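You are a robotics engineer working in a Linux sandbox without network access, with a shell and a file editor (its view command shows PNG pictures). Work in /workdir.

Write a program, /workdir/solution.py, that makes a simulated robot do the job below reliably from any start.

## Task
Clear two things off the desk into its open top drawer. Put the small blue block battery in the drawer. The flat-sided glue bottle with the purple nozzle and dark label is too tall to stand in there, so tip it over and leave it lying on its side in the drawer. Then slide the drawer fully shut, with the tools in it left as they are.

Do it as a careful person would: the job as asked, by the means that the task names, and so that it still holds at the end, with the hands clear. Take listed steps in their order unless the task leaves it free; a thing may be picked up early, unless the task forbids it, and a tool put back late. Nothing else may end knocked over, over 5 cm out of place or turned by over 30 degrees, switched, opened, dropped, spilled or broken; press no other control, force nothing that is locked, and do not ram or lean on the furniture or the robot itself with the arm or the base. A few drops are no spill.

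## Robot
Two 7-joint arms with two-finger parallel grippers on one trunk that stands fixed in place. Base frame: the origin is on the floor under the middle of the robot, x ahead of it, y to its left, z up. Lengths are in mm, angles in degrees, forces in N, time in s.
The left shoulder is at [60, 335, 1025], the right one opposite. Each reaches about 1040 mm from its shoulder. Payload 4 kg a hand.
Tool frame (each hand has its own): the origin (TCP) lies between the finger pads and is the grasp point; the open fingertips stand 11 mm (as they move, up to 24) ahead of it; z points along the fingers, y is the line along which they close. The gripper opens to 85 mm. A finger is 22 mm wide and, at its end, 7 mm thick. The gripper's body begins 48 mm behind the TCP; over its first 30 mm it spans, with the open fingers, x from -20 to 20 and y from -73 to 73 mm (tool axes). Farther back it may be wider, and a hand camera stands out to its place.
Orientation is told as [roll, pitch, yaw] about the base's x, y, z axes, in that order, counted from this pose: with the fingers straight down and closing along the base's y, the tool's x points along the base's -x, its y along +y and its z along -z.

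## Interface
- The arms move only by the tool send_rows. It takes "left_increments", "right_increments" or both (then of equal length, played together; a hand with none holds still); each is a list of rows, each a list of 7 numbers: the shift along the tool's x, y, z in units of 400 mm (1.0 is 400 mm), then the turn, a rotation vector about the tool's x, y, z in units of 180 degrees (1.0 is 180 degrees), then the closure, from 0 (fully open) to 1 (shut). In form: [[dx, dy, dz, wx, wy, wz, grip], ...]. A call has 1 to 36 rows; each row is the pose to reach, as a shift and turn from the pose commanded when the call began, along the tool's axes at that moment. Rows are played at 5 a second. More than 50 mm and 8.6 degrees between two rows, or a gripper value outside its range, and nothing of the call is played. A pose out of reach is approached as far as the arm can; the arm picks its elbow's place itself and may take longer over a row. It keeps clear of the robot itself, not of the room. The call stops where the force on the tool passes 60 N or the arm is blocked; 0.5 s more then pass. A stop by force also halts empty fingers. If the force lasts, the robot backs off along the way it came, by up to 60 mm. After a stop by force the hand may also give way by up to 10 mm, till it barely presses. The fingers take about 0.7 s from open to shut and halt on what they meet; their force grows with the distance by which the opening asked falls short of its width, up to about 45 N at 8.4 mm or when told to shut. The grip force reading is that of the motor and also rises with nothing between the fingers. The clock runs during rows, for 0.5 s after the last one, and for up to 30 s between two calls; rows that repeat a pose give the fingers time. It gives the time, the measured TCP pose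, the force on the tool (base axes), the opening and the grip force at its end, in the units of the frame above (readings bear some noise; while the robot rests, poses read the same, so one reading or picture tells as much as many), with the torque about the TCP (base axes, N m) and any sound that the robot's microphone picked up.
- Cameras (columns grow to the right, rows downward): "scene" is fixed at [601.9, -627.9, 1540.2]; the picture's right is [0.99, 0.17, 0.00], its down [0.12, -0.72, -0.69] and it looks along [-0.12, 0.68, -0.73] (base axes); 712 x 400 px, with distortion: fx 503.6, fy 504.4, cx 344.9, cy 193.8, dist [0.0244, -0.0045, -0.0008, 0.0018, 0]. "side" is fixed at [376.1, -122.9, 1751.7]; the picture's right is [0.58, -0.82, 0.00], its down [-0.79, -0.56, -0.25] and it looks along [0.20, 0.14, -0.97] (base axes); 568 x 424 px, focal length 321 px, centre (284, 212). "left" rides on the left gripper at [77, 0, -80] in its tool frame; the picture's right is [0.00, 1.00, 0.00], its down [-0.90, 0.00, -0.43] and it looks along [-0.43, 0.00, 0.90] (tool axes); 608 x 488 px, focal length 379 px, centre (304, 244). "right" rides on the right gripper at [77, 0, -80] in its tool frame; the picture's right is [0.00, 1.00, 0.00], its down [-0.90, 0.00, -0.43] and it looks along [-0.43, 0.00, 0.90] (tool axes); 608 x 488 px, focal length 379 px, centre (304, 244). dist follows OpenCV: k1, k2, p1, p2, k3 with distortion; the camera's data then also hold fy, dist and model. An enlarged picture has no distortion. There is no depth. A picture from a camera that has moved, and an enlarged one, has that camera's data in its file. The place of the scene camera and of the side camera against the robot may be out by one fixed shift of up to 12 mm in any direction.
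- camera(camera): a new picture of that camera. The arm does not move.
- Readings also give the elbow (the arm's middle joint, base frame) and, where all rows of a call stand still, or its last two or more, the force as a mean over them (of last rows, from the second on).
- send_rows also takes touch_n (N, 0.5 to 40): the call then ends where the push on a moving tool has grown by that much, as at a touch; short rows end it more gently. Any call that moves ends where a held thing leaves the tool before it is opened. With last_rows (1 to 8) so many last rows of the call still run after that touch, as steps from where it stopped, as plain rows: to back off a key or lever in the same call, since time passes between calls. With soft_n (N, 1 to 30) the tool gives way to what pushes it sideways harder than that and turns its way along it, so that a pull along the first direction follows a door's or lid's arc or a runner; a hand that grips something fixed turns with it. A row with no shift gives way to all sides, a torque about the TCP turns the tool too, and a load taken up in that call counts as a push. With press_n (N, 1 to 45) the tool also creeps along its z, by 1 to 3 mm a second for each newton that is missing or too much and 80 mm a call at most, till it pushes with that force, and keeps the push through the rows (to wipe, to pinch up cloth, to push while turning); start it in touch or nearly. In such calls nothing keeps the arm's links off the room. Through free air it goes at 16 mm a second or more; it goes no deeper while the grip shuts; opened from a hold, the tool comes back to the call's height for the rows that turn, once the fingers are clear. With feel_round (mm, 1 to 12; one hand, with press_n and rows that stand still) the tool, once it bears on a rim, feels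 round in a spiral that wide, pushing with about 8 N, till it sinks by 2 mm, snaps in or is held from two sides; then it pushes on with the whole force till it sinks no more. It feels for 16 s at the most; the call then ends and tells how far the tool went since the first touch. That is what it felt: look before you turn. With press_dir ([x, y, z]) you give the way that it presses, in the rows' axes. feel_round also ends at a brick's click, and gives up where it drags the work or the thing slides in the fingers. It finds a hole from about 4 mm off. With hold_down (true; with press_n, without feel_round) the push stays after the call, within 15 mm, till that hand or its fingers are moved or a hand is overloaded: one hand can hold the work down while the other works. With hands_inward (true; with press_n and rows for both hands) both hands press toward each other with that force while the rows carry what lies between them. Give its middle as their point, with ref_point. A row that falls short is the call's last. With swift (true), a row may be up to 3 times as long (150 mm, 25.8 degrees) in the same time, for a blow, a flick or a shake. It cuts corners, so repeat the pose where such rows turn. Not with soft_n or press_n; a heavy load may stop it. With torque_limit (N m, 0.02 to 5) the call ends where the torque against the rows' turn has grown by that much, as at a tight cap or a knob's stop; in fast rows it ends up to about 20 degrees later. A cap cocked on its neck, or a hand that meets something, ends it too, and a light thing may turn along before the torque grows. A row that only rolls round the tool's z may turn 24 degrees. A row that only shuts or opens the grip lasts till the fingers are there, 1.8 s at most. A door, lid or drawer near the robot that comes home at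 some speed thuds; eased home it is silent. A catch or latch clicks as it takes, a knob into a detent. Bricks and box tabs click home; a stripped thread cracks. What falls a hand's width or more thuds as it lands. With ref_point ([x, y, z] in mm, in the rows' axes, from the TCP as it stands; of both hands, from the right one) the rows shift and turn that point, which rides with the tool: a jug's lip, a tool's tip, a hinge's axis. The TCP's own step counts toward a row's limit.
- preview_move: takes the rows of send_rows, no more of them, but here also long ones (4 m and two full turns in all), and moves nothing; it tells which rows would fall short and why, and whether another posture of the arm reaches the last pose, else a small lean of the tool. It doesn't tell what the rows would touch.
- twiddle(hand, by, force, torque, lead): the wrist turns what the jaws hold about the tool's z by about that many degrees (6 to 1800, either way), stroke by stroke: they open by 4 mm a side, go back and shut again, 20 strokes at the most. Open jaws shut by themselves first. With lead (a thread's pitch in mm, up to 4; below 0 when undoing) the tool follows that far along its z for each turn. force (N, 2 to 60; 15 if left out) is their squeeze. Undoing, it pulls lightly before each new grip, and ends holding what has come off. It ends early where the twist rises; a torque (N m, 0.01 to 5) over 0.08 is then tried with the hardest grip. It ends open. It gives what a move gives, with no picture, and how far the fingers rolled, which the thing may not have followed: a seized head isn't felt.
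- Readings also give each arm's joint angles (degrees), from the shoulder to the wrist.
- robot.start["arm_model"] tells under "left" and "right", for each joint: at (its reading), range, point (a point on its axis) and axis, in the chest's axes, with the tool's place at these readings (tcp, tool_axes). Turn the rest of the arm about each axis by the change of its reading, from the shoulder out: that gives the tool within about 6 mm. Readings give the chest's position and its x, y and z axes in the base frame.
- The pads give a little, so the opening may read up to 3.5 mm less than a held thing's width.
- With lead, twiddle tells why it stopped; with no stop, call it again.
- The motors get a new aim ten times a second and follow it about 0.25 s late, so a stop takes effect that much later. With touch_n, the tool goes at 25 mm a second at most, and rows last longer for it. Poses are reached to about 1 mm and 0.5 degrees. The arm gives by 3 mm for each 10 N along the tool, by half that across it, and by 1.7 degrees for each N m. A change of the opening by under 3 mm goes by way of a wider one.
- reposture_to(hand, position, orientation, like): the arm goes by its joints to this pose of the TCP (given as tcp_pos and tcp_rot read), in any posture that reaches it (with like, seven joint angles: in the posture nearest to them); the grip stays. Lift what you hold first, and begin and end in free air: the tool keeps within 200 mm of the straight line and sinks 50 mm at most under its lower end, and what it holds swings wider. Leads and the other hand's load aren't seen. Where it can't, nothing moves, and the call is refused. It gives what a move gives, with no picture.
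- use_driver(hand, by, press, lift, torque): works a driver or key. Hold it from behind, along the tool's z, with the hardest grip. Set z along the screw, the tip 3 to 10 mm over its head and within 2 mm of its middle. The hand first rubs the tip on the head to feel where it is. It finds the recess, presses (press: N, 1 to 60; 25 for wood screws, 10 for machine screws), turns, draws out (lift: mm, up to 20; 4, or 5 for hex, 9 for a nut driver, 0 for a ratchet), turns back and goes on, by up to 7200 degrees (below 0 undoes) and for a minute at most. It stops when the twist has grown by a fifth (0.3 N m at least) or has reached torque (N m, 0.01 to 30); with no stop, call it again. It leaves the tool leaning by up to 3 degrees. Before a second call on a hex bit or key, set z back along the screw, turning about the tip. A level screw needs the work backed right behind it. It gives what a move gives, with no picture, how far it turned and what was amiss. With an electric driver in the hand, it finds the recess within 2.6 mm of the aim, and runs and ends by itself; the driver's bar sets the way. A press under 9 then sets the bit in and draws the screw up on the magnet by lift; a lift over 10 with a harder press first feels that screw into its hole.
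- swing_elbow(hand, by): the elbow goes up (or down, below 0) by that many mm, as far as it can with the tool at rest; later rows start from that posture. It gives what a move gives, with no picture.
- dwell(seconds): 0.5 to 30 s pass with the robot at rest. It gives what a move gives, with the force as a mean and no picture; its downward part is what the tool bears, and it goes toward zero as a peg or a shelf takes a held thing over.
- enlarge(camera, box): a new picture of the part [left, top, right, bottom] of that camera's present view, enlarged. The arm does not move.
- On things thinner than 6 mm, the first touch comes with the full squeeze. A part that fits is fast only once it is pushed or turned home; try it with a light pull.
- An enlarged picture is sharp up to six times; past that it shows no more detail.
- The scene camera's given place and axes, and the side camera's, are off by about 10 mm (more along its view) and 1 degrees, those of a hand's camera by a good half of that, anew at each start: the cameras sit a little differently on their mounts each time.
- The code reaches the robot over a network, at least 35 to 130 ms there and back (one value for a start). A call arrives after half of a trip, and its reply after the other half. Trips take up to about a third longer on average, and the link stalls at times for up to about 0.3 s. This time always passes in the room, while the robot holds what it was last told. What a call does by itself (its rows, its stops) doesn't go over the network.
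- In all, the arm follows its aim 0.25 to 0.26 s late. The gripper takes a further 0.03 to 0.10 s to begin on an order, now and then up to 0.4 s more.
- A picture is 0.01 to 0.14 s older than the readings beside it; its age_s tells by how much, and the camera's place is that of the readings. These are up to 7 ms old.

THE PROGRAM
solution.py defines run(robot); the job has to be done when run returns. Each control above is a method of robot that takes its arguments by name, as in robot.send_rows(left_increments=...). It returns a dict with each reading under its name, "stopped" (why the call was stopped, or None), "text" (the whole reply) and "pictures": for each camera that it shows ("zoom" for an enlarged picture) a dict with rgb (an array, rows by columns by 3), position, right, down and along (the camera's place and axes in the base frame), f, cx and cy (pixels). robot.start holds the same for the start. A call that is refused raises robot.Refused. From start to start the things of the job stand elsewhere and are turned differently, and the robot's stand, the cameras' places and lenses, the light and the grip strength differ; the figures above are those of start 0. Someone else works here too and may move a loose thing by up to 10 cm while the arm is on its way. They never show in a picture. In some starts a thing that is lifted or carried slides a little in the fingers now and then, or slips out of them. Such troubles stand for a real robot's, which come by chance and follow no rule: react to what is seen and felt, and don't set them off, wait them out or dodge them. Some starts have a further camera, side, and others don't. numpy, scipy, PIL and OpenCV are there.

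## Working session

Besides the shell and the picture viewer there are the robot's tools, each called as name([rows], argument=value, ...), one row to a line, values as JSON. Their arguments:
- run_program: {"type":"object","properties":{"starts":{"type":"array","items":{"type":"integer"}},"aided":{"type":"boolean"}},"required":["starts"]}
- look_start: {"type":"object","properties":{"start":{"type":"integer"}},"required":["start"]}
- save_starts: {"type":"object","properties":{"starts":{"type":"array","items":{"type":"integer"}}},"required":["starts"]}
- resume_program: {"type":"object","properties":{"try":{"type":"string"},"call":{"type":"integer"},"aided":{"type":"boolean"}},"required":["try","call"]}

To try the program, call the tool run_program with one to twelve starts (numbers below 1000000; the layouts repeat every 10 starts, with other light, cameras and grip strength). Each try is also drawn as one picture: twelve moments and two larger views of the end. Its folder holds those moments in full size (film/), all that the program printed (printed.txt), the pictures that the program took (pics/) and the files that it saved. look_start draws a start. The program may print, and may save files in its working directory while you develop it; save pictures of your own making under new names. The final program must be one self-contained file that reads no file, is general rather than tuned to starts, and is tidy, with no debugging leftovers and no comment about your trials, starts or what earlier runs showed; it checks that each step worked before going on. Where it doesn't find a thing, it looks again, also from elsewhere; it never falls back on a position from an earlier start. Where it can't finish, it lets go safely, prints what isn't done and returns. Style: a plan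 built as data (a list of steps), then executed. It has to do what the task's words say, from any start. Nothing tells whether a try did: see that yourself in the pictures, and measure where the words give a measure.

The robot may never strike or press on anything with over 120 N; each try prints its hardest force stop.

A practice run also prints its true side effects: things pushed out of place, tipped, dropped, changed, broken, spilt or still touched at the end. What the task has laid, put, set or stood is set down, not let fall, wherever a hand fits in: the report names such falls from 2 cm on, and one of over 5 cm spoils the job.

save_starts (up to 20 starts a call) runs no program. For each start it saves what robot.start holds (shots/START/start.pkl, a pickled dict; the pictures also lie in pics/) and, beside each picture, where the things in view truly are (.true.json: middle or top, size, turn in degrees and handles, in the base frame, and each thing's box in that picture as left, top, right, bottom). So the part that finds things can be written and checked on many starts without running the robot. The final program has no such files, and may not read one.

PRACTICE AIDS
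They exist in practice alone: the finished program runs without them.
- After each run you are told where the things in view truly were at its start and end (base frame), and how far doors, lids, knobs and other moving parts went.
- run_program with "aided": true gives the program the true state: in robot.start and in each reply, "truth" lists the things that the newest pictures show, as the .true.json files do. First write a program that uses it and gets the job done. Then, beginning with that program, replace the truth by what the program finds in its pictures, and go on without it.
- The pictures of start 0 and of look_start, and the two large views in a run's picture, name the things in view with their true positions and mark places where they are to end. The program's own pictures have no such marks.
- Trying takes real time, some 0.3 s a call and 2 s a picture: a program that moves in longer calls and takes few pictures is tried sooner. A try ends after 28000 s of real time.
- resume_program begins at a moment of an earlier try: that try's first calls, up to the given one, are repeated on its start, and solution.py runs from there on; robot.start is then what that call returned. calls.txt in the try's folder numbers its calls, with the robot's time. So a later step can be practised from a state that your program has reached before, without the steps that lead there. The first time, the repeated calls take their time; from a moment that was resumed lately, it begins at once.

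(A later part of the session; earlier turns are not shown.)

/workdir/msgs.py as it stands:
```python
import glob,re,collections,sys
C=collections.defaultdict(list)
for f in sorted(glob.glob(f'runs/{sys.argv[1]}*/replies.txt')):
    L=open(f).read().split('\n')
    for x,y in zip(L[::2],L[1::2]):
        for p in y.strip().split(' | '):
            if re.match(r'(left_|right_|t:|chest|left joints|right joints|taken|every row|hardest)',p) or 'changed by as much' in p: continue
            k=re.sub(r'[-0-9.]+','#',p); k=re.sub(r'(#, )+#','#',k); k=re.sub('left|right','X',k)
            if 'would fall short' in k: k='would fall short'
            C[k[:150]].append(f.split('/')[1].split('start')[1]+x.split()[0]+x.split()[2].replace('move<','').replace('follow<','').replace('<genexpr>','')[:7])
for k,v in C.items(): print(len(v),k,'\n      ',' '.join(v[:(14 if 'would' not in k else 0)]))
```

```bash
cd /workdir; cat src/80_job.py
```

```text
# --------------------------------------------------------------------------------------- job

SURE = 0.33                                # the certainty from which a thing counts as found
WORKING_OPENING = FULL_TRAVEL - 8
SQUEEZE = 12.0                             # how much narrower than a thing the fingers are asked to be


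class Job:
    """The steps of the plan, and the moves and looks that they are made of."""

    def __init__(self, robot):
        self.driver = Driver(robot)
        self.arms = self.driver.arms
        self.battery, self.bottle = block_battery(), glue_bottle()
        self.room = Room([self.battery, self.bottle])
        self.errors = dict.fromkeys(HANDS)
        self.views = [View(picture, camera if camera in HANDS else None)
                      for camera, picture in robot.start["pictures"].items()]
        self.drawer_views = []

    # Moving an empty hand

    def over(self, hand, frame, height=HIGH, spare=40):
        return self.arms[hand].drawn_in(at_height(frame, max(frame[2, 3], DESK_HEIGHT + height)), spare)

    def way_up(self, hand):
        """The roomiest way from where the hand is to above everything on the desk."""
        start = self.driver.tool(hand)
        if start[2, 3] > DESK_HEIGHT + HIGH - 5:
            return []
        steps = [start, backed(start, 50), backed(start, APPROACH), raised(start, 90)]
        if self.room.desk is not None:
            steps.append(pose(-100 * self.room.desk[:3, 0]) @ start)
        obstacles, balls = self.room.obstacles(), hand_balls(self.driver.asked_gap[hand])

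        def tightness(way):
            poses = densified([start, *way], 10)
            nearness = np.sum(1 / (1 + clearance(obstacles, poses, balls).clip(0, 35)) - 1 / 36)
            return round(nearness, 2) + 0.5 * (self.arms[hand].slack(poses[-1]) < LEAST_SLACK)

        return min(([step, self.over(hand, step, spare=spare)] for spare in (40, 110) for step in steps),
                   key=tightness)

    def travel(self, hand, path):
        """Bring the hand to the path's first pose, which is high up, if it can then follow the rest.

        Before it goes on down, the arm takes a posture with the elbow up and the joints far from their ends.
        """
        driver = self.driver
        way = self.way_up(hand)
        if way:
            driver.follow(hand, way, 150)
        if len(path) > 1 or not driver.can_follow(hand, path):
            driver.move(hand, [self.over(hand, driver.tool(hand), HIGH + 70, 110)])
            high = self.over(hand, path[0], HIGH + 70, 110)
            if not any(driver.reposture(hand, high, like) and driver.can_follow(hand, path)
                       for _, like in self.arms[hand].postures([high, *path])[:3]):
                return False
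        driver.follow(hand, path[:1])
        return True

    def park(self, hand):
        """Draw the arm back to its own side, elbow and all."""
        driver, arm = self.driver, self.arms[hand]
        spot = pose((380, 480 * arm.side, 1100)) @ yawed(50 * arm.side) @ pose(rotation=FINGERS_DOWN)
        if apart(driver.tool(hand), spot)[0] > 20 and not self.travel(hand, [spot]):
            raise Setback(f"the {hand} arm can't be drawn back")
        if driver.elbow_is_inward(hand):
            driver.reposture(hand, spot, arm.joints(spot, SWIVELS[1])[0])

    def make_way_for(self, hand):
        self.park(HANDS[1 - HANDS.index(hand)])

    # Looking

    def snap(self, hand):
        view = View(self.driver.picture(hand), hand, self.driver.gap(hand))
        view.correct(self.errors[hand])
        return view

    def look(self, target, count, hand=None, tilts=(5, 20, 35), earlier=()):
        """Views of the target from new sides, by the given hand or else the handier one."""
        driver, views = self.driver, []
        options = viewpoints(target, (380, 460, 540, 620), tilts)
        options = options[np.abs(options[:, 2, 3] - DESK_HEIGHT - HIGH - 60) < 60]
        options = options[clearance(self.room.obstacles(), options, hand_balls(OPEN)) >= FAR]
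        usable = {h: options[self.arms[h].slack(options) > 50] for h in HANDS}
        handiness = {h: len(usable[h]) / (300 + apart(driver.tool(h), pose(target))[0]) for h in HANDS}
        hand = hand or max(HANDS, key=handiness.get)
        options = usable[hand]
        sights = (options @ CAMERA_MOUNT)[:, :3, 3] - target
        unblocked = clearance(prisms(self.room.furniture()), facing(target, sights, Y),
                              grid([0], [0], range(60, 260, 15)))
        costs = 0.5 * np.linalg.norm(sights, axis=1) - 10 * np.minimum(unblocked, 30)
        used = [view.eye - target for view in earlier]
        self.make_way_for(hand)
        for _ in range(min(count + 3, len(options))):
            shift, spin = apart(driver.tool(hand), options)
            angles = np.degrees(np.arccos(np.clip(unit(sights) @ unit(np.reshape(used, (-1, 3))).T, -1, 1)))
            order = np.argsort(costs + shift + 3 * spin + 25 * np.maximum(0, 35 - angles).sum(1))[:40]
            direct = (k for k in order if self.arms[hand].postures([driver.tool(hand), options[k]])[0][0] > 5)
            chosen = next(direct, order[0])
            if self.travel(hand, [options[chosen]]):
                if driver.asked_gap[hand] < OPEN - 5:
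                    driver.set_gap(hand, OPEN)
                views.append(self.snap(hand))
            if len(views) == count:
                break
            used.append(sights[chosen])
        return views

    def find(self, thing):
        """Look for the thing where it was last, and then all over the desk and the drawer."""
        room = self.room
        surfaces = room.desk_top, room.drawer_floor
        places = [*carried(room.desk, np.array([(120, 300, 30), (120, -20, 30), (150, 560, 30)])),
                  *carried(room.drawer, np.array([(150, 0, DRAWER_FLOOR)]))]
        if thing.pose is not None:
            last = thing.pose[:3, 3]
            places = [last] + sorted(places, key=lambda place: np.linalg.norm(place - last))
        for place in places:
            views = self.look(place, 2)
            found, sure = locate(thing, views, surfaces)
            doubtful = thing.fell or sure < SURE + 0.1 or np.linalg.norm(found[:3, 3] - place) > 150
            if sure > 0.15 and doubtful:
                views += self.look(found[:3, 3], 2, earlier=views)
                found, sure = locate_askew(thing, views, surfaces)
            if sure > SURE:
                thing.pose, thing.located = found, True
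                return
        raise Setback(f"the {thing.name} is nowhere to be seen")

    def find_all(self):
        for thing in self.room.things:
            if not thing.located:
                self.find(thing)

    def confirm(self, thing, view):
        """Check that the thing is still where it was, as far as the view shows that place."""
        _, seen, whole = thing.outline.evidence(thing.pose[None], view, 1.5)[:, 0]
        if seen < 0.3 * whole or not self.room.in_sight(thing, view.eye):
            return
        expected = thing.pose
        found, fit = thing.outline.fitted(expected, [view], (3, 3, 0, 0, 0, 4))
        colour = colour_share(thing, found, [view])
        sure = fit * (1 if colour is None else colour) * 2 ** thing.false_alarms
        if sure < 0.42 or apart(expected, found)[0] > 8 + 4 * thing.false_alarms:
            thing.located = False
            self.find(thing)
            thing.false_alarms += int(apart(expected, thing.pose)[0] < 4)
            raise Setback(f"the {thing.name} seemed to have been moved")

    # Handling a thing

    def take(self, thing, transfers):
        """Grip the thing for the first of the transfers that the arm can do, and return that one."""
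        driver, views = self.driver, []
        for transfer in itertools.islice(transfers, 5):
            hand, tool = transfer.hand, twisted(thing.pose, transfer.twist) @ transfer.grasp
            hover = backed(tool, APPROACH)
            self.make_way_for(hand)
            if self.travel(hand, [self.over(hand, hover), hover, tool, *transfer.onward_path()]):
                break
        else:
            return None
        driver.set_gap(hand, opened(transfer.width, SPARE_TO_TAKE))
        for station in (None, hover, backed(tool, 50)):
            if station is not None:
                driver.follow(hand, [station], 120)
            views.append(self.snap(hand))
            for other in self.room.things:
                if other is thing or not self.room.is_inside_drawer(other):
                    self.confirm(other, views[-1])
        thing.pose, _ = thing.outline.fitted(thing.pose, views, (2.5, 2.5, 0, 0, 0, 3), rounds=9)
        thing.located = False
        tool = twisted(thing.pose, transfer.twist) @ transfer.grasp
        driver.follow(hand, [backed(tool, 25), tool], 60, touch_n=5)
        if abs(driver.set_gap(hand, transfer.width - SQUEEZE) - transfer.width) > 5:
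            driver.set_gap(hand, opened(transfer.width, SPARE_TO_TAKE))
            raise Setback(f"the fingers missed the {thing.name}")
        return transfer

    def has_slid(self, thing, transfer):
        """See how the thing sits in the fingers now, and whether that matters for the transfer."""
        tool = self.driver.tool(transfer.hand)
        thing.pose = expected = tool @ inverse(transfer.grasp)
        if thing.tinted:
            thing.pose = held_pose(thing, self.snap(transfer.hand), tool, transfer.grasp)
        return np.greater(apart(expected, thing.pose), (6, 5)).any()

    def reroute(self, thing, transfer, goal):
        """Change the transfer to suit how and where the thing is held now, if a way is found."""
        hand = transfer.hand
        grasp = inverse(thing.pose) @ self.driver.tool(hand)
        planner = Planner(self.room, self.arms, thing, held=True)
        for option in itertools.islice(planner.deliveries(hand, grasp, transfer.width, goal), 4):
            if self.driver.can_follow(hand, option.onward_path()):
                transfer.grasp, transfer.goal, transfer.route = option.grasp, option.goal, option.route
                return True
        return False

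    def carry(self, thing, transfer, reroutes=4):
        """Bring the held thing to just over its goal, on a new way whenever it has slid."""
        legs = [(transfer.route[:1], 80, {}), (transfer.route[1:], 130, {})]
        if transfer.route[-1][2, 3] > transfer.end[2, 3] + HOVER + 10:
            legs.append(([raised(transfer.end, HOVER)], 50, {"touch_n": 5}))
        for path, speed, guard in legs:
            if not path:
                continue
            self.driver.follow(transfer.hand, path, speed, **guard)
            if self.has_slid(thing, transfer) and reroutes and self.reroute(thing, transfer, transfer.goal):
                self.carry(thing, transfer, reroutes - 1)
                return

    def lower(self, thing, transfer):
        """Go down till the thing rests; a touch above the goal is felt for again, more firmly."""
        driver, hand = self.driver, transfer.hand
        for force in (3, 5, 7):
            touched = driver.move(hand, [raised(transfer.end, -FLAT - 6)], 12, touch_n=force)
            height = driver.tool(hand)[2, 3] - transfer.end[2, 3]
            if not touched or height < 6 or not driver.is_holding(hand):
                break
        if not touched or height > thing.unseen_slide + 6:
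            raise Setback(f"the {thing.name} doesn't come to rest where it should")

    def deliver(self, thing, transfer):
        """Set the held thing down at its goal, or else where it came from, and leave it."""
        driver, hand = self.driver, transfer.hand
        for fallback in (transfer.goal, thing.pose, None):
            try:
                self.carry(thing, transfer)
                self.lower(thing, transfer)
                break
            except Setback as setback:
                print(f"carrying the {thing.name}: {setback}")
            if not driver.is_holding(hand):
                break
            self.has_slid(thing, transfer)
            if fallback is None or not self.reroute(thing, transfer, fallback):
                floor = self.room.drawer_floor.level
                driver.move(hand, [at_height(driver.tool(hand), floor)], 25, touch_n=4)
                break
        thing.fell = not driver.is_holding(hand)
        left = driver.tool(hand) @ inverse(transfer.grasp)
        thing.pose = raised(left, self.room.surface_under(left).level - lowest(left, thing.surface))
        thing.set_aside += self.room.is_over_desk(left) and not thing.fell
        driver.set_gap(hand, opened(transfer.width, SPARE_TO_LEAVE))
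        if apart(driver.tool(hand), transfer.end)[0] < 20:
            driver.follow(hand, [backed(driver.tool(hand), APPROACH)], 80)
        else:
            driver.follow(hand, self.way_up(hand) or [driver.tool(hand)], 80)

    def slide(self, opening):
        """One stroke that moves the drawer toward the opening.  Returns whether it met a stop."""
        room, driver = self.room, self.driver
        away = STANDOFF * (X if opening > 0 else -X)
        for hand, contact, reached in itertools.islice(strokes(room, self.arms, opening), 6):
            entry = room.drawer @ pose(away) @ contact
            hover = backed(entry, STROKE_APPROACH)
            self.make_way_for(hand)
            if self.travel(hand, [self.over(hand, hover), hover, entry, room.drawer_at(reached) @ contact]):
                break
        else:
            raise Setback("no hand can get at the drawer")
        driver.set_gap(hand, 0.0)
        driver.follow(hand, [hover], 150)
        driver.follow(hand, [entry], 100, touch_n=8)
        legs = [(room.opening, 20, 20), (reached, 80, 20)]
        if reached < 1:
            legs[1:] = [(min(20, room.opening), 80, 20), (min(5, room.opening), 10, 10), (-10, 3, 10)]
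        stopped = any(driver.move(hand, [room.drawer_at(aim) @ contact], speed, touch_n=force)
                      for aim, speed, force in legs)
        tool = driver.tool(hand)
        room.drawer = room.drawer_at(PANEL_SHUT + contact[0, 3] - (inverse(room.desk) @ tool)[0, 3])
        leaving = pose(room.desk[:3, :3] @ away) @ tool
        driver.follow(hand, [leaving], 50)
        driver.follow(hand, [backed(leaving, STROKE_APPROACH)], 150)
        return stopped

    # The steps of the plan

    def survey(self):
        """Find the furniture and the two things; the hand cameras are calibrated on the way."""
        room = self.room
        room.desk = None
        desk, drawer, _ = find_desk(self.views, rough=True)
        on_desk, in_drawer = (desk @ (130, 320, 30, 1))[:3], (drawer @ (130, 0, -100, 1))[:3]
        fresh = [*self.look(in_drawer, 3, "right"), *self.look(in_drawer, 2, "left"),
                 *self.look(on_desk, 3, "left")]
        self.views = [view for view in self.views if view.hand] + fresh
        self.errors, doubts = mounting_errors(self.views)
        for view in self.views:
            view.correct(self.errors[view.hand])
        desk, drawer, quality = find_desk(self.views, rough=False)
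        if max(doubts.values()) > 1.0 or quality < 0.45:
            raise Setback("the pictures don't show the drawer well enough")
        room.desk, room.drawer = desk, drawer
        for thing in room.things:
            thing.pose, sure = locate(thing, fresh, [room.desk_top])
            thing.located = sure > SURE + 0.15
        self.find_all()
        room.desk_clutter = clutter(fresh, room.desk_top, room.thing_solids())

    def widen(self):
        """Draw the drawer out to give the hand room beside the desk's edge, and map its floor."""
        room, outline = self.room, drawer_outline()
        if room.opening < WORKING_OPENING - 15:
            self.drawer_views = []
            self.slide(WORKING_OPENING)
        middle = (room.drawer @ (190, 0, DRAWER_FLOOR, 1))[:3]
        self.drawer_views += self.look(middle, 4, tilts=(5, 20), earlier=self.drawer_views)
        if len(self.drawer_views) < 2:
            raise Setback("no hand can look into the drawer")
        guesses = room.drawer_at(np.arange(60, FULL_TRAVEL + 10, 2))
        guess = guesses[outline.score(guesses, self.drawer_views, 2).argmax()]
        room.drawer, quality = outline.fitted(guess, self.drawer_views, (2, 0, 0, 0, 0, 0), room.desk[:3, :3])
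        if quality < 0.35 or room.opening < WORKING_OPENING - 15:
            raise Setback("the drawer hasn't come out far enough")
        solids = desk_solids(room.desk)[:1] + drawer_solids(room.drawer)
        room.drawer_clutter = clutter(self.drawer_views, room.drawer_floor, solids)
        if not len(drawer_spots(room, self.bottle)[0]):
            raise Setback("no bare place for the bottle is to be seen in the drawer")

    def stow(self, thing):
        """Bring the thing into the drawer, by way of handier places on the desk if need be."""
        room = self.room
        for _ in range(5):
            self.find_all()
            inside = room.is_inside_drawer(thing)
            if inside and not thing.fell:
                return
            for moved, transfers in prospects(room, self.arms, thing):
                transfer = self.take(moved, transfers)
                if transfer:
                    self.deliver(moved, transfer)
                    break
            else:
                if inside:
                    return
                thing.located = False
                raise Setback(f"no hand can take the {thing.name} where it is")
        raise Setback(f"the {thing.name} is still not in the drawer")

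    def shut(self):
        """Push the drawer in, stroke by stroke, till it is felt to be home."""
        self.room.forget_contents()
        stopped = any(self.slide(0.0) for _ in range(4))
        if not stopped or abs(self.room.opening) > 5:
            raise Setback(f"the drawer is {self.room.opening:.0f} mm from shut")

    def withdraw(self):
        for hand in HANDS:
            self.park(hand)


# -------------------------------------------------------------------------------------- plan

Step = namedtuple("Step", "title action tries")      # an action raises Setback unless it has worked


def succeeds(step):
    for _ in range(step.tries):
        try:
            step.action()
            return True
        except Setback as setback:
            print(f"{step.title}: {setback}")
    return False


def execute(steps):
    """Do the steps in order, up to the first that fails.  Returns those that are not done."""
    for number, step in enumerate(steps):
        if not succeeds(step):
            return steps[number:]
    return []


def run(robot):
    job = Job(robot)
    plan = [Step("find the drawer and the two things", job.survey, 3),
            Step("draw the drawer out and map its floor", job.widen, 3),
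            Step("put the battery in the drawer", partial(job.stow, job.battery), 6),
            Step("lay the glue bottle in the drawer", partial(job.stow, job.bottle), 6),
            Step("slide the drawer shut", job.shut, 3)]
    ending = [Step("take the hands clear", job.withdraw, 2)]
    undone = execute(plan) + execute(ending)
    print("Not done: " + "; ".join(step.title for step in undone) if undone else "Done.")
```

run_program(starts=[63,83,44,45,47,72])

```text
start 63: the program ran to its end; ended at 482 s after 183 calls; force stops 0; side effects: none; picture: runs/020_start63/film.png
truly, at the start (base frame, mm): block battery middle [904.0, 222.0, 774.0], turned -88.0 degrees; top desk drawer floor top [640.0, -120.0, 594.0], turned -90.0 degrees; glue bottle middle [776.0, 130.0, 837.0], turned 137.0 degrees; top desk drawer middle [643.0, -120.0, 621.0], slid to 300.0 (shut 0.0, open 380.0); tape measure middle [505.0, -230.0, 627.0], turned -82.0 degrees; microfibre cloth middle [842.0, -182.0, 753.0]; pliers middle [597.0, -131.0, 602.0], turned -86.0 degrees; insulating tape middle [515.0, -75.0, 603.0], turned -50.0 degrees; marker pen middle [700.0, -195.0, 603.0], turned -100.0 degrees
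truly, at the end (base frame, mm): block battery middle [835.0, -162.0, 618.0], turned 150.0 degrees; glue bottle middle [968.0, -37.0, 615.0], turned -126.0 degrees; top desk drawer middle [943.0, -120.0, 621.0], slid to -0.0 (shut 0.0, open 380.0)
truly, parts that move: top desk drawer slides from 0 (shut) to 380 (open) mm: 300 at the start, -0 to 371.5 on the way, -0 at the end; tester slider slides from 0 (shut) to 14 (open) mm: -0 at the start, -0 to -0 on the way, -0 at the end; sprung jaw slides from 0 (shut) to 3 (open) mm: -0 at the start, -0 to -0 on the way, -0 at the end; connector lever seven turns from 0 (shut) to 16 (open) degrees: -0 at the start, -0 to -0 on the way, -0 at the end; connector lever five turns from 0 (shut) to 16 (open) degrees: -0 at the start, -0 to -0 on the way, -0 at the end; connector lever eight turns from 0 (shut) to 16 (open) degrees: -0 at the start, -0 to -0 on the way, -0 at the end; connector lever six turns from 0 (shut) to 16 (open) degrees: -0 at the start, -0 to -0 on the way, -0 at the end; middle desk drawer slides from 0 (shut) to 380 (open) mm: 0 at the start, 0 to 0 on the way, 0 at the end
[180] Done.

start 83: the program ran to its end; ended at 528 s after 191 calls; force stops 0; side effects: none; picture: runs/020_start83/film.png
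truly, at the start (base frame, mm): block battery middle [904.0, 222.0, 774.0], turned -88.0 degrees; top desk drawer floor top [640.0, -120.0, 594.0], turned -90.0 degrees; glue bottle middle [776.0, 130.0, 837.0], turned 137.0 degrees; top desk drawer middle [643.0, -120.0, 621.0], slid to 300.0 (shut 0.0, open 380.0); tape measure middle [505.0, -230.0, 627.0], turned -82.0 degrees; pliers middle [597.0, -132.0, 602.0], turned -86.0 degrees; insulating tape middle [510.0, 0.0, 603.0], turned -90.0 degrees; insulating tape middle [515.0, -75.0, 603.0], turned -50.0 degrees; microfibre cloth middle [842.0, -182.0, 753.0]
truly, at the end (base frame, mm): block battery middle [907.0, -253.0, 618.0], turned -180.0 degrees; glue bottle middle [958.0, -26.0, 615.0], turned -126.0 degrees; top desk drawer middle [943.0, -120.0, 621.0], slid to -0.0 (shut 0.0, open 380.0)
truly, parts that move: top desk drawer slides from 0 (shut) to 380 (open) mm: 300 at the start, -0 to 368.7 on the way, -0 at the end; tester slider slides from 0 (shut) to 14 (open) mm: -0 at the start, -0 to -0 on the way, -0 at the end; sprung jaw slides from 0 (shut) to 3 (open) mm: -0 at the start, -0 to -0 on the way, -0 at the end; connector lever seven turns from 0 (shut) to 16 (open) degrees: -0 at the start, -0 to -0 on the way, -0 at the end; connector lever five turns from 0 (shut) to 16 (open) degrees: -0 at the start, -0 to -0 on the way, -0 at the end; middle desk drawer slides from 0 (shut) to 380 (open) mm: 0 at the start, 0 to 0 on the way, 0 at the end
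[75] put the battery in the drawer: the battery seemed to have been moved
[191] Done.

start 44: the program ran to its end; ended at 419 s after 155 calls; force stops 0; side effects: none; picture: runs/020_start44/film.png
truly, at the start (base frame, mm): block battery middle [908.0, 327.0, 774.0], turned -161.0 degrees; top desk drawer floor top [640.0, -120.0, 594.0], turned -90.0 degrees; glue bottle middle [741.0, 415.0, 837.0], turned 134.0 degrees; top desk drawer middle [643.0, -120.0, 621.0], slid to 300.0 (shut 0.0, open 380.0); tape measure middle [505.0, -230.0, 627.0], turned -82.0 degrees; microfibre cloth middle [842.0, -182.0, 753.0]; pliers middle [597.0, -131.0, 602.0], turned -86.0 degrees; insulating tape middle [515.0, -75.0, 603.0], turned -50.0 degrees
truly, at the end (base frame, mm): block battery middle [889.0, 0.0, 618.0], turned -120.0 degrees; glue bottle middle [969.0, -48.0, 615.0], turned 12.0 degrees; top desk drawer middle [943.0, -120.0, 621.0], slid to -0.0 (shut 0.0, open 380.0)
truly, parts that move: top desk drawer slides from 0 (shut) to 380 (open) mm: 300 at the start, -0 to 369.9 on the way, -0 at the end; tester slider slides from 0 (shut) to 14 (open) mm: -0 at the start, -0 to -0 on the way, -0 at the end; sprung jaw slides from 0 (shut) to 3 (open) mm: -0 at the start, -0 to -0 on the way, -0 at the end; holder second spring slides from 0 (shut) to 9 (open) mm: -0 at the start, -0 to -0 on the way, -0 at the end; connector lever seven turns from 0 (shut) to 16 (open) degrees: -0 at the start, -0 to -0 on the way, -0 at the end; connector lever five turns from 0 (shut) to 16 (open) degrees: -0 at the start, -0 to -0 on the way, -0 at the end; middle desk drawer slides from 0 (shut) to 380 (open) mm: 0 at the start,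 0 to 0 on the way, 0 at the end
[155] Done.

start 45: the program ran to its end; ended at 510 s after 191 calls; force stops 0; side effects: none; picture: runs/020_start45/film.png
truly, at the start (base frame, mm): block battery middle [778.0, 143.0, 774.0], turned -95.0 degrees; top desk drawer floor top [590.0, -120.0, 594.0], turned -90.0 degrees; glue bottle middle [813.0, 291.0, 837.0], turned -4.0 degrees; top desk drawer middle [593.0, -120.0, 621.0], slid to 300.0 (shut 0.0, open 380.0); microfibre cloth middle [792.0, -182.0, 753.0]; tape measure middle [455.0, -230.0, 627.0], turned -82.0 degrees; pliers middle [547.0, -132.0, 602.0], turned -86.0 degrees; insulating tape middle [465.0, -75.0, 603.0], turned -50.0 degrees; marker pen middle [650.0, -195.0, 603.0], turned -100.0 degrees; insulating tape middle [460.0, 0.0, 603.0], turned -90.0 degrees; pencil middle [710.0, -110.0, 598.0], turned -85.0 degrees
truly, at the end (base frame, mm): block battery middle [786.0, -162.0, 618.0], turned 120.0 degrees; glue bottle middle [918.0, -51.0, 615.0], turned -174.0 degrees; top desk drawer middle [893.0, -120.0, 621.0], slid to -0.0 (shut 0.0, open 380.0)
truly, parts that move: top desk drawer slides from 0 (shut) to 380 (open) mm: 300 at the start, -0 to 367.5 on the way, -0 at the end; tester slider slides from 0 (shut) to 14 (open) mm: -0 at the start, -0 to -0 on the way, -0 at the end; sprung jaw slides from 0 (shut) to 3 (open) mm: -0 at the start, -0 to -0 on the way, -0 at the end; connector lever seven turns from 0 (shut) to 16 (open) degrees: -0 at the start, -0 to -0 on the way, -0 at the end; connector lever five turns from 0 (shut) to 16 (open) degrees: -0 at the start, -0 to -0 on the way, -0 at the end; connector lever eight turns from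 0 (shut) to 16 (open) degrees: -0 at the start, -0 to -0 on the way, -0 at the end; middle desk drawer slides from 0 (shut) to 380 (open) mm: 0 at the start, 0 to 0 on the way, 0 at the end
[191] Done.

start 47: the program ran to its end; ended at 396 s after 141 calls; force stops 0; side effects: none; picture: runs/020_start47/film.png
truly, at the start (base frame, mm): block battery middle [481.0, 769.0, 774.0], turned 174.0 degrees; top desk drawer floor top [573.0, 333.0, 594.0], turned -45.0 degrees; glue bottle middle [519.0, 522.0, 837.0], turned 69.0 degrees; top desk drawer middle [575.0, 335.0, 621.0], slid to 300.0 (shut 0.0, open 380.0); tester slider middle [712.0, 726.0, 773.0], slid to -0.0 (shut 0.0, open 14.0); battery tester middle [682.0, 740.0, 764.0], turned -42.0 degrees; microfibre cloth middle [760.0, 432.0, 753.0]; drilled plywood offcut middle [633.0, 802.0, 754.0], turned 37.0 degrees; sponge middle [841.0, 616.0, 766.0]; tape measure middle [555.0, 159.0, 627.0], turned -37.0 degrees; pencil middle [650.0, 425.0, 598.0], turned -40.0 degrees
truly, at the end (base frame, mm): block battery middle [755.0, 441.0, 618.0], turned 165.0 degrees; glue bottle middle [760.0, 611.0, 615.0], turned 51.0 degrees; top desk drawer middle [787.0, 547.0, 621.0], slid to -0.0 (shut 0.0, open 380.0)
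truly, parts that move: top desk drawer slides from 0 (shut) to 380 (open) mm: 300 at the start, -0 to 370.2 on the way, -0 at the end; tester slider slides from 0 (shut) to 14 (open) mm: -0 at the start, -0 to -0 on the way, -0 at the end; sprung jaw slides from 0 (shut) to 3 (open) mm: -0 at the start, -0 to -0 on the way, -0 at the end; middle desk drawer slides from 0 (shut) to 380 (open) mm: 0 at the start, 0 to 0 on the way, 0 at the end
[141] Done.

start 72: the program ran to its end; ended at 472 s after 179 calls; force stops 0; side effects: none; picture: runs/020_start72/film.png
truly, at the start (base frame, mm): block battery middle [896.0, 196.0, 774.0], turned -12.0 degrees; top desk drawer floor top [640.0, -120.0, 594.0], turned -90.0 degrees; glue bottle middle [875.0, 284.0, 837.0], turned 23.0 degrees; top desk drawer middle [643.0, -120.0, 621.0], slid to 300.0 (shut 0.0, open 380.0); tape measure middle [505.0, -230.0, 627.0], turned -82.0 degrees; pliers middle [597.0, -131.0, 602.0], turned -86.0 degrees; insulating tape middle [515.0, -75.0, 603.0], turned -50.0 degrees; microfibre cloth middle [842.0, -182.0, 753.0]; marker pen middle [700.0, -195.0, 603.0], turned -100.0 degrees; insulating tape middle [510.0, 0.0, 603.0], turned -90.0 degrees
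truly, at the end (base frame, mm): block battery middle [829.0, -153.0, 618.0], turned -120.0 degrees; glue bottle middle [959.0, -30.0, 615.0], turned -126.0 degrees; top desk drawer middle [943.0, -120.0, 621.0], slid to -0.0 (shut 0.0, open 380.0)
truly, parts that move: top desk drawer slides from 0 (shut) to 380 (open) mm: 300 at the start, -0 to 370.5 on the way, -0 at the end; tester slider slides from 0 (shut) to 14 (open) mm: -0 at the start, -0 to -0 on the way, -0 at the end; sprung jaw slides from 0 (shut) to 3 (open) mm: -0 at the start, -0 to -0 on the way, -0 at the end; connector lever seven turns from 0 (shut) to 16 (open) degrees: -0 at the start, -0 to -0 on the way, -0 at the end; connector lever five turns from 0 (shut) to 16 (open) degrees: -0 at the start, -0 to -0 on the way, -0 at the end; connector lever eight turns from 0 (shut) to 16 (open) degrees: -0 at the start, -0 to -0 on the way, -0 at the end; middle desk drawer slides from 0 (shut) to 380 (open) mm: 0 at the start, 0 to 0 on the way, 0 at the end
[179] Done.
```

```bash
cd /workdir; python msgs.py 020; for s in 63 83 44 45 47 72; do echo == $s; grep -E "took|delivered|lowered|PRINT|REFUSED|reroute|slid True|slid drawer|cpu" runs/020_start$s/log.txt | cut -c1-190; done
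```

```text
8 would fall short 
       
2 heard: thud 
       63[175]<slide< 72[174]<slide<
== 63
[43] slid drawer False 370.8
[60] took battery None
[74] took glue bottle ('left w42 grasp [ 8. -0.  4.] [-0.9  0.  -0.5] cam 0.9 goal [100. 500.  60.] [0. 0. 1.] lift 85', 41.6, 19.8)
[79] lowered [ 0.8 -0.7  1.2]
[82] delivered glue bottle fell False [791.1 379.7 810.6] [-0. -0. 10.]
[102] took battery ('left w26 grasp [ 0.  8. 13.] [-0.  -0.5 -0.9] cam -0.5 goal [-227.  -42. -133.] [0. 0. 1.] lift 85', 26.1, 19.6)
[106] lowered [ 1.5 -0.4  2.6]
[109] delivered battery fell False [ 464.  -161.4  617.6] [ 0.  0. 10.]
[116] REFUSED reposture_to the robot refused reposture_to: it found no way there; nothing moved
[116] REFUSED reposture_to the robot refused reposture_to: it found no way there; nothing moved
[116] REFUSED reposture_to the robot refused reposture_to: it found no way there; nothing moved
[131] took glue bottle ('left w66 grasp [  0.   4. -11.] [-0.  -1.  -0.3] cam 1.0 goal [ -81.   66. -135.] [-0.7  0.7  0. ] lift 70', 65.2, 19.7)
[137]   slid True [-0.2  0.3  9.4 -1.  -0.6  0. ] gap 65.2
[138] reroute True left w66 grasp [ -0.   4. -20.] [-0.  -1.  -0.3] cam 1.0 goal [ -81.   74. -135.] [-0.8  0.6  0. ] lift -95 1
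[141] lowered [ 0.5 -0.1  5.8]
[144] delivered glue bottle fell False [609.3 -45.3 616.1] [-8.1  5.9  0. ]
[163] slid drawer False 53.1
[177] slid drawer True -0.8
[180] PRINT Done.
[180] cpu 176 t 481.8
== 83
[43] slid drawer False 369.5
[60] took battery None
[75] PRINT put the battery in the drawer: the battery seemed to have been moved
[75] took battery None
[87] took glue bottle ('left w42 grasp [ 8. -0.  4.] [-0.9  0.  -0.5] cam 0.9 goal [100. 500.  60.] [0. 0. 1.] lift 84', 41.8, 36.8)
[92] lowered [0.8 0.6 0.6]
[95] delivered glue bottle fell False [790.9 380.8 809.4] [ 0. -0. 10.]
[115] took battery ('left w26 grasp [ 0.  6. 10.] [-0.  -0.5 -0.9] cam -0.5 goal [-152. -132. -134.] [0. 0. 1.] lift 80', 26.5, 37.0)
[119] lowered [0.1 0.4 0.7]
[122] delivered battery fell False [ 538.4 -251.4  616.4] [-0.  -0.1 10. ]
[145] took glue bottle ('left w66 grasp [  0.   4. -11.] [-0.  -1.  -0.1] cam 1.0 goal [ -80.   78. -135.] [-0.8  0.6  0. ] lift 68', 64.9, 37.6)
[152] lowered [ 1.  -1.3  0.7]
[155] delivered glue bottle fell False [610.7 -42.5 615.1] [-8.1  5.9  0. ]
[174] slid drawer False 48.8
[188] slid drawer True 0.5
[191] PRINT Done.
[191] cpu 220 t 528.3
== 44
[43] slid drawer False 369.7
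[74] took battery ('left w18 grasp [-6.  0. 10.] [ 0.5  0.  -0.9] cam 0.5 goal [-172.  118. -134.] [0. 0. 1.] lift 80', 17.8, 30.8)
[83] lowered [0.6 0.1 9.6]
[86] delivered battery fell False [518.   -1.6 616.7] [ 0. -0. 10.]
[109] took glue bottle ('left w66 grasp [  0.   4. -11.] [-0.  -1.  -0.1] cam 1.0 goal [ -96.   98. -135.] [ 0.2 -1.   0. ] lift 68', 65.1, 30.9)
[116] lowered [0.1 0.4 0.4]
[119] delivered glue bottle fell False [593.7 -21.4 615.4] [ 2.1 -9.8  0. ]
[138] slid drawer False 49.4
[152] slid drawer True -0.1
[155] PRINT Done.
[155] cpu 96 t 419.2
== 45
[43] slid drawer False 368.2
[69] took battery ('left w26 grasp [ 0.  3. 11.] [-0.  -0.3 -1. ] cam 0.3 goal [-221.  -42. -134.] [0. 0. 1.] lift 80', 26.5, 30.1)
[73] lowered [ 0.3 -0.8 -0.4]
[76] delivered battery fell False [ 420.1 -161.3  615. ] [-0. -0. 10.]
[84] took glue bottle None
[96] took glue bottle ('left w42 grasp [-8.  0.  4.] [ 0.9  0.  -0.5] cam 0.9 goal [150. 150.  60.] [0. 0. 1.] lift 83', 41.3, 29.8)
[101] lowered [ 1.5 -0.3 -1.3]
[104] delivered glue bottle fell False [790.9  30.9 808. ] [ 0.  0. 10.]
[126] took glue bottle ('right w66 grasp [  0.  -4. -11.] [ 0.   1.  -0.3] cam 1.0 goal [ -95.   94. -135.] [ 0.1 -1.   0. ] lift 67', 64.9, 30.1)
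[133] lowered [ 1.3  1.3 -3.1]
[136] delivered glue bottle fell False [547.2 -23.  613.5] [ 1.1 -9.9 -0. ]
[158] slid drawer False 75.1
[172] slid drawer False 59.2
[188] slid drawer True 0.3
[191] PRINT Done.
[191] cpu 127 t 509.5
== 47
[42] slid drawer False 370.7
[68] took battery ('left w26 grasp [ 0.  0. 11.] [-0. -0. -1.] cam -0.0 goal [-214.  -52. -133.] [0. 0. 1.] lift 83', 26.3, 38.7)
[72] lowered [ 0.1 -0.3 -0.1]
[75] delivered battery fell False [493.3 179.8 618.3] [-0.  0. 10.]
[95] took glue bottle ('left w66 grasp [  0.   4. -11.] [-0.  -1.  -0.3] cam 1.0 goal [ -94.   90. -135.] [ 0.1 -1.   0. ] lift 70', 64.9, 38.2)
[102] lowered [ 0.1 -0.2  1.6]
[105] delivered glue bottle fell False [477.4 365.2 616.7] [ 7.8 -6.3 -0. ]
[124] slid drawer False 51.6
[138] slid drawer True 0.1
[141] PRINT Done.
[141] cpu 101 t 395.6
== 72
[43] slid drawer False 370.7
[60] took battery None
[74] took glue bottle ('left w42 grasp [-8.  0.  4.] [ 0.9  0.  -0.5] cam 0.9 goal [100. 475.  60.] [0. 0. 1.] lift 84', 41.7, 41.8)
[79] lowered [0.5 0.1 0.5]
[82] delivered glue bottle fell False [790.4 355.4 809.4] [-0.  0. 10.]
[102] took battery ('left w18 grasp [-12.   0.  12.] [ 0.5 -0.  -0.9] cam -0.5 goal [-232.  -32. -134.] [0. 0. 1.] lift 82', 17.9, 41.4)
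[106] lowered [ 0.7 -0.3  0.8]
[109] delivered battery fell False [ 458.5 -152.5  616.4] [ 0.  0. 10.]
[129] took glue bottle ('left w66 grasp [  0.   4. -11.] [-0.  -1.  -0.3] cam 1.0 goal [ -80.   74. -135.] [-0.8  0.6  0. ] lift 68', 65.1, 42.4)
[137] lowered [ 0.3 -0.7  2.1]
[140] delivered glue bottle fell False [610.2 -46.6 614.9] [-8.1  5.9 -0. ]
[162] slid drawer False 49.7
[176] slid drawer True 0.0
[179] PRINT Done.
[179] cpu 123 t 471.7
```

View /workdir/runs/020_start83/film.png

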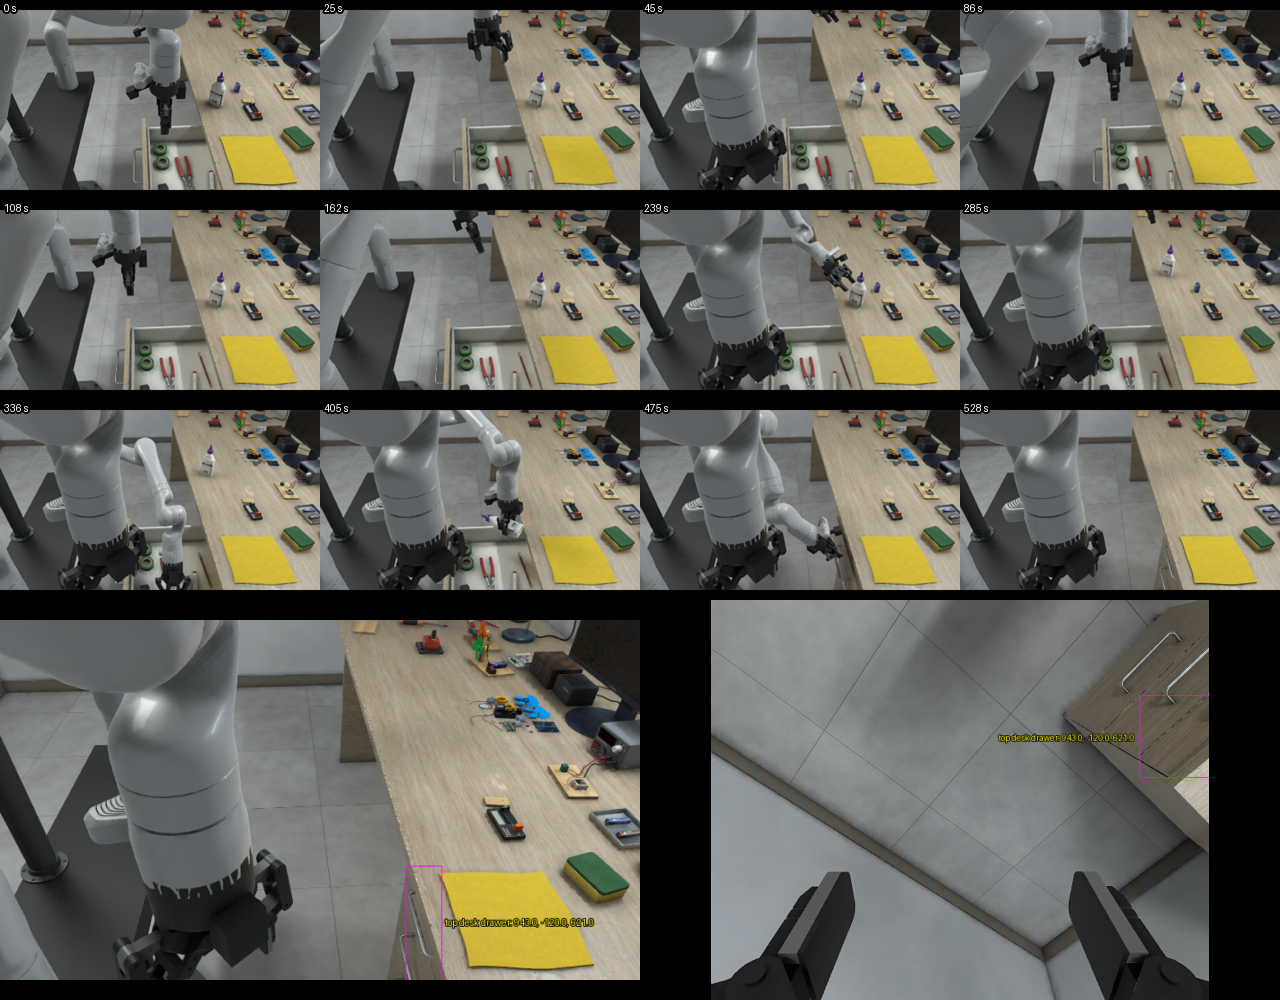

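```bash
cd /workdir; cat src/10_geometry.py src/20_robot.py
```

```text
"""Put the block battery and the glue bottle (lying) into the desk drawer, then shut it.

Lengths are in mm, angles in degrees, forces in N.  Poses are 4 x 4 matrices in the base frame.
The desk frame stands on the desk top's front edge, over the middle of the drawer, with x pointing
into the desk and z up.
"""
import itertools
from collections import namedtuple
from dataclasses import dataclass
from functools import lru_cache, partial

import cv2
import numpy as np
from scipy import ndimage
from scipy.optimize import least_squares
from scipy.spatial.transform import Rotation

HANDS = ("left", "right")
X, Y, Z = np.eye(3)


class Setback(Exception):
    """A step did not go as planned; it may be tried again."""


# ---------------------------------------------------------------------------------- geometry

def unit(v):
    v = np.asarray(v, float)
    return v / np.maximum(np.linalg.norm(v, axis=-1, keepdims=True), 1e-9)


def pose(position=(0, 0, 0), rotation=np.eye(3)):
    position, rotation = np.asarray(position, float), np.asarray(rotation, float)
    out = np.zeros(np.broadcast_shapes(position.shape[:-1], rotation.shape[:-2]) + (4, 4))
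    out[..., :3, :3], out[..., :3, 3], out[..., 3, 3] = rotation, position, 1
    return out


def turn(vector):
    """The pose(s) that turn by the given rotation vector(s), in degrees."""
    vector = np.asarray(vector, float)
    matrices = Rotation.from_rotvec(vector.reshape(-1, 3), degrees=True).as_matrix()
    return pose(rotation=matrices.reshape(vector.shape[:-1] + (3, 3)))


def yawed(angles):
    return turn(np.asarray(angles, float)[..., None] * Z)


def facing(position, z_axis, x_hint):
    z_axis = unit(z_axis)
    y_axis = unit(np.cross(z_axis, x_hint))
    return pose(position, np.stack([np.cross(y_axis, z_axis), y_axis, z_axis], -1))


def inverse(frame):
    back = np.swapaxes(frame[..., :3, :3], -1, -2)
    return pose(-(back @ frame[..., :3, 3:])[..., 0], back)


def carried(frame, points):
    """Points (n x 3) of the given frame(s), told in the outer frame."""
    return points @ np.swapaxes(frame[..., :3, :3], -1, -2) + frame[..., None, :3, 3]


def raised(frame, by):
    return pose(by * Z) @ frame


def backed(tool, by):
    """The tool pose, drawn back along its fingers."""
    return tool @ pose(-by * Z)


def twisted(frame, by):
    """The pose, turned on the spot about the vertical."""
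    return pose(frame[:3, 3], (yawed(by) @ frame)[:3, :3])


def at_height(frame, height):
    return raised(frame, height - frame[2, 3])


def difference(start, end):
    """The shift and the rotation vector from one pose to another, in the first one's axes."""
    step = inverse(start) @ end
    spin = Rotation.from_matrix(step[..., :3, :3].reshape(-1, 3, 3)).as_rotvec(degrees=True)
    return step[..., :3, 3], spin.reshape(step.shape[:-2] + (3,))


def apart(start, end):
    return tuple(np.linalg.norm(part, axis=-1) for part in difference(start, end))


def between(start, end, shares):
    shift, spin = difference(start, end)
    shares = np.asarray(shares, float)[:, None]
    return start @ pose(shares * shift) @ turn(shares * spin)


def densified(path, mm=20, degrees=8):
    parts = [path[0][None]]
    for start, end in zip(path, path[1:]):
        shift, spin = apart(start, end)
        count = int(np.ceil(max(shift / mm, spin / degrees, 1e-3)))
        parts.append(between(start, end, np.arange(1, count + 1) / count))
    return np.concatenate(parts)


def grid(*axes):
    return np.stack(np.meshgrid(*axes, indexing="ij"), -1).reshape(-1, len(axes)).astype(float)


def batches(array, size):
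    return np.array_split(array, len(array) // size + 1)


def corners(low, high):
    return grid(*zip(low, high))


def box_edges(low, high, spacing):
    """Points along the twelve edges of a box, with each edge's direction and two face normals."""
    low, high, found = np.array(low, float), np.array(high, float), []
    for axis, first, second in itertools.product(range(3), (-1, 1), (-1, 1)):
        along, a, b = np.roll(np.eye(3), -axis, 0)
        count = int(np.ceil((high - low)[axis] / spacing))
        start = np.where(first * a + second * b > 0, high, low)
        piece = along * (high - low) / count
        found += [(start + (k + 0.5) * piece, piece, first * a, second * b) for k in range(count)]
    return np.array(found)


# ------------------------------------------------------------------------------------- robot

FINGERS_DOWN = np.diag([-1.0, 1.0, -1.0])
OPEN = 85.0
WRIST_BACK = 310.0
CAMERA_MOUNT = facing((77, 0, -80), (-0.4315, 0, 0.9021), Y)
SWIVELS = (0, 25, 50)
ROBOT_STAND = ((-90, -470, 0), (180, 470, 760))


def tip_reach(gap):
    """How far the fingertips stand ahead of the TCP at this opening."""
    return float(np.interp(gap, (0, 21, 42, 65, 85), (24, 23.5, 21.5, 17, 11)))


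def finger_boxes(gap):
    """Pad, finger, its link and the knuckle, on both sides, as boxes in the tool frame."""
    inner, tip, knuckle = gap / 2, tip_reach(gap), np.interp(gap, (0, 65), (63, 73))
    boxes = [((-11, inner, tip - 37), (11, inner + 7, tip)),
             ((-11, inner + 7, tip - 42), (11, inner + 14, tip - 6)),
             ((-18, inner, tip - 58), (18, inner + 30, tip - 42)),
             ((-18, 40, -92), (18, knuckle, -48))]
    return boxes + [((a[0], -b[1], a[2]), (b[0], -a[1], b[2])) for a, b in boxes]


@lru_cache
def hand_balls(gap):
    """Balls (x, y, z, radius) that cover the hand and wrist, in the tool frame."""
    body = [((-20, -40, -100), (20, 40, -48)), ((-55, -18, -119), (-30, 18, -82)),
            ((66, -13, -114), (99, 13, -82)), ((35, -47, -165), (80, 47, -140))]
    points = np.concatenate([part for box in finger_boxes(gap) + body
                             for part in (corners(*box), box_edges(*box, 28)[:, 0])])
    wrist = [(0, 0, z, 40) for z in range(-125, -260, -22)] + [(0, 0, -305, 60)]
    return np.vstack([np.c_[points, np.zeros(len(points))], wrist])


class Arm:
    """A shoulder-elbow-wrist model of one arm, to rank poses before the robot previews them."""

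    def __init__(self, hand, start):
        model = start["arm_model"][hand]
        points = np.array(model["point"]) + start["chest position"]
        self.side = 1 if hand == "left" else -1
        self.shoulder = points[1]
        self.upper = np.linalg.norm(points[3] - points[1])
        self.fore = np.linalg.norm(points[5] - points[3])
        self.limits = np.array(model["range"])

    def span(self, poses):
        return poses[..., :3, 3] - WRIST_BACK * poses[..., :3, 2] - self.shoulder

    def joints(self, poses, swivel):
        """Joint angles and the elbow's place, with the elbow swung outward from straight up."""
        span = self.span(poses)
        length = np.clip(np.linalg.norm(span, axis=-1, keepdims=True),
                         self.upper - self.fore + 1, self.upper + self.fore - 1)
        line = unit(span)
        left = unit(np.cross(Z, line))
        angle = np.radians(swivel) * self.side
        bulge = np.cos(angle) * np.cross(line, left) + np.sin(angle) * left
        ahead = (self.upper ** 2 - self.fore ** 2 + length ** 2) / (2 * length)
        elbow = ahead * line + np.sqrt(np.maximum(self.upper ** 2 - ahead ** 2, 0)) * bulge
        hinge = np.cross(bulge, line)
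        upper, fore = (facing((0, 0, 0), d, np.cross(hinge, d))[..., :3, :3]
                       for d in (elbow, length * line - elbow))
        hand = np.swapaxes(fore, -1, -2) @ poses[..., :3, :3] @ np.diag([-1.0, -1.0, 1.0])
        bend = np.arccos(np.clip(np.sum(upper[..., 2] * fore[..., 2], -1), -1, 1))
        angles = np.stack([*self._roll_bend_roll(upper), bend, *self._roll_bend_roll(hand)], -1)
        signs = (-self.side, 1, self.side, 1, self.side, 1, self.side)
        return np.degrees(angles) * signs, elbow + self.shoulder

    @staticmethod
    def _roll_bend_roll(r):
        return (np.arctan2(r[..., 1, 2], r[..., 0, 2]), np.arccos(np.clip(r[..., 2, 2], -1, 1)),
                np.arctan2(r[..., 2, 1], -r[..., 2, 0]))

    def slack(self, poses):
        """How far (about in mm) the poses lie within the arm's reach."""
        stretch = self.upper + self.fore - np.linalg.norm(self.span(poses), axis=-1)
        bends = [(self.limits[1::2, 1] - self.joints(poses, swivel)[0][..., 1::2]).min(-1)
                 for swivel in SWIVELS[::2]]
        return np.minimum(stretch, 3 * np.max(bends, 0))

    def drawn_in(self, frame, spare=40):
        """The pose, moved level toward the shoulder if the arm would be too far stretched there."""
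        span = self.span(frame)
        level = np.sqrt(max((self.upper + self.fore - spare) ** 2 - span[2] ** 2, 0))
        return pose(-max(np.hypot(*span[:2]) - level, 0) * unit(span * (1, 1, 0))) @ frame

    def postures(self, path):
        """(margin in degrees, joint angles at the start) of postures to follow a path, best first."""
        poses, found = densified(path, 20, 4), []
        for swivel, flipped in itertools.product(SWIVELS, (False, True)):
            angles = self.joints(poses, swivel)[0]
            if flipped:
                angles = angles * (1, 1, 1, 1, 1, -1, 1) + (0, 0, 0, 0, 180, 0, 180)
            angles = np.unwrap((angles + 180) % 360 - 180, period=360, axis=0)
            margin = (self.limits[:, 1] - np.abs(angles)).min(0)
            found.append((min(margin[::2].min(), 3 * margin[1::2].min(), 50 - swivel / 5), angles[0]))
        return sorted(found, key=lambda item: -item[0])


class Driver:
    """Moves the hands along paths of poses and keeps the latest readings."""

    def __init__(self, robot):
        self.robot = robot
        self.readings = dict(robot.start)
        self.arms = {hand: Arm(hand, robot.start) for hand in HANDS}
        self.asked_gap = {hand: self.gap(hand) for hand in HANDS}

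    def tool(self, hand):
        rotation = Rotation.from_euler("xyz", self.readings[hand + "_tcp_rot"], degrees=True)
        return pose(self.readings[hand + "_tcp_pos"], rotation.as_matrix() @ FINGERS_DOWN)

    def gap(self, hand):
        return self.readings[hand + "_finger_gap"]

    def elbow_is_inward(self, hand):
        arm = self.arms[hand]
        return (self.readings[hand + "_elbow"][1] - arm.shoulder[1]) * arm.side < -30

    def _call(self, control, **arguments):
        try:
            reply = getattr(self.robot, control)(**arguments)
        except self.robot.Refused as refusal:
            raise Setback(f"the robot refused {control}: {refusal}") from None
        self.readings.update(reply)
        return reply

    def _rows(self, hand, poses):
        shift, spin = difference(self.tool(hand), np.asarray(poses))
        closure = np.full(len(shift), np.clip(1 - self.asked_gap[hand] / OPEN, 0, 1))
        return {hand + "_increments": np.c_[shift / 400, spin / 180, closure].tolist()}

    def can_follow(self, hand, path):
        poses = densified([self.tool(hand), *path], 400, 60)[1:]
        try:
            reply = self._call("preview_move", **self._rows(hand, poses))
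        except Setback:
            return False
        return "fall short" not in reply["text"]

    def move(self, hand, path, speed=220, **guard):
        """Go along the path, easing in and out.  Returns why it stopped early, if it did."""
        poses = densified([self.tool(hand), *path], speed / 100, min(0.3, 0.05 + speed / 500))
        shift, spin = apart(poses[:-1], poses[1:])
        rows = np.cumsum(np.maximum(shift / (speed / 5), spin / min(7.5, 1 + speed / 25)))
        calls = int(max(rows[-1] / 32, spin.sum() / 170)) + 1
        count = int(rows[-1] / calls) + 3
        pace = np.minimum(np.minimum(np.arange(1, count + 1), np.arange(count, 0, -1)), 3)
        for call in range(calls):
            marks = rows[-1] * (call + np.r_[np.cumsum(pace) / pace.sum(), 1]) / calls
            aims = poses[1 + np.minimum(np.searchsorted(rows, marks), len(rows) - 1)]
            stopped = self._call("send_rows", **self._rows(hand, aims), **guard)["stopped"]
            if stopped or np.greater(apart(self.tool(hand), aims[-1]), (8, 3)).any():
                return stopped or "it fell short"
        return None

    def follow(self, hand, path, speed=220, **guard):
        stopped = self.move(hand, path, speed, **guard)
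        if stopped:
            raise Setback(f"the {hand} hand was stopped on its way: {stopped}")

    def reposture(self, hand, target, like):
        """Go by the joints to the target, in a posture like the given one.  Returns whether it did."""
        angles = Rotation.from_matrix(target[:3, :3] @ FINGERS_DOWN).as_euler("xyz", degrees=True)
        try:
            return not self._call("reposture_to", hand=hand, position=target[:3, 3].tolist(),
                                  orientation=angles.tolist(), like=like.tolist())["stopped"]
        except Setback:
            return False

    def set_gap(self, hand, gap):
        self.asked_gap[hand] = gap
        self._call("send_rows", **self._rows(hand, [self.tool(hand)] * 3))
        return self.gap(hand)

    def is_holding(self, hand):
        """Whether something keeps the fingers from closing as far as they are asked to."""
        return self.set_gap(hand, self.asked_gap[hand]) > self.asked_gap[hand] + 3

    def picture(self, camera):
        return self._call("camera", camera=camera)["pictures"][camera]
```

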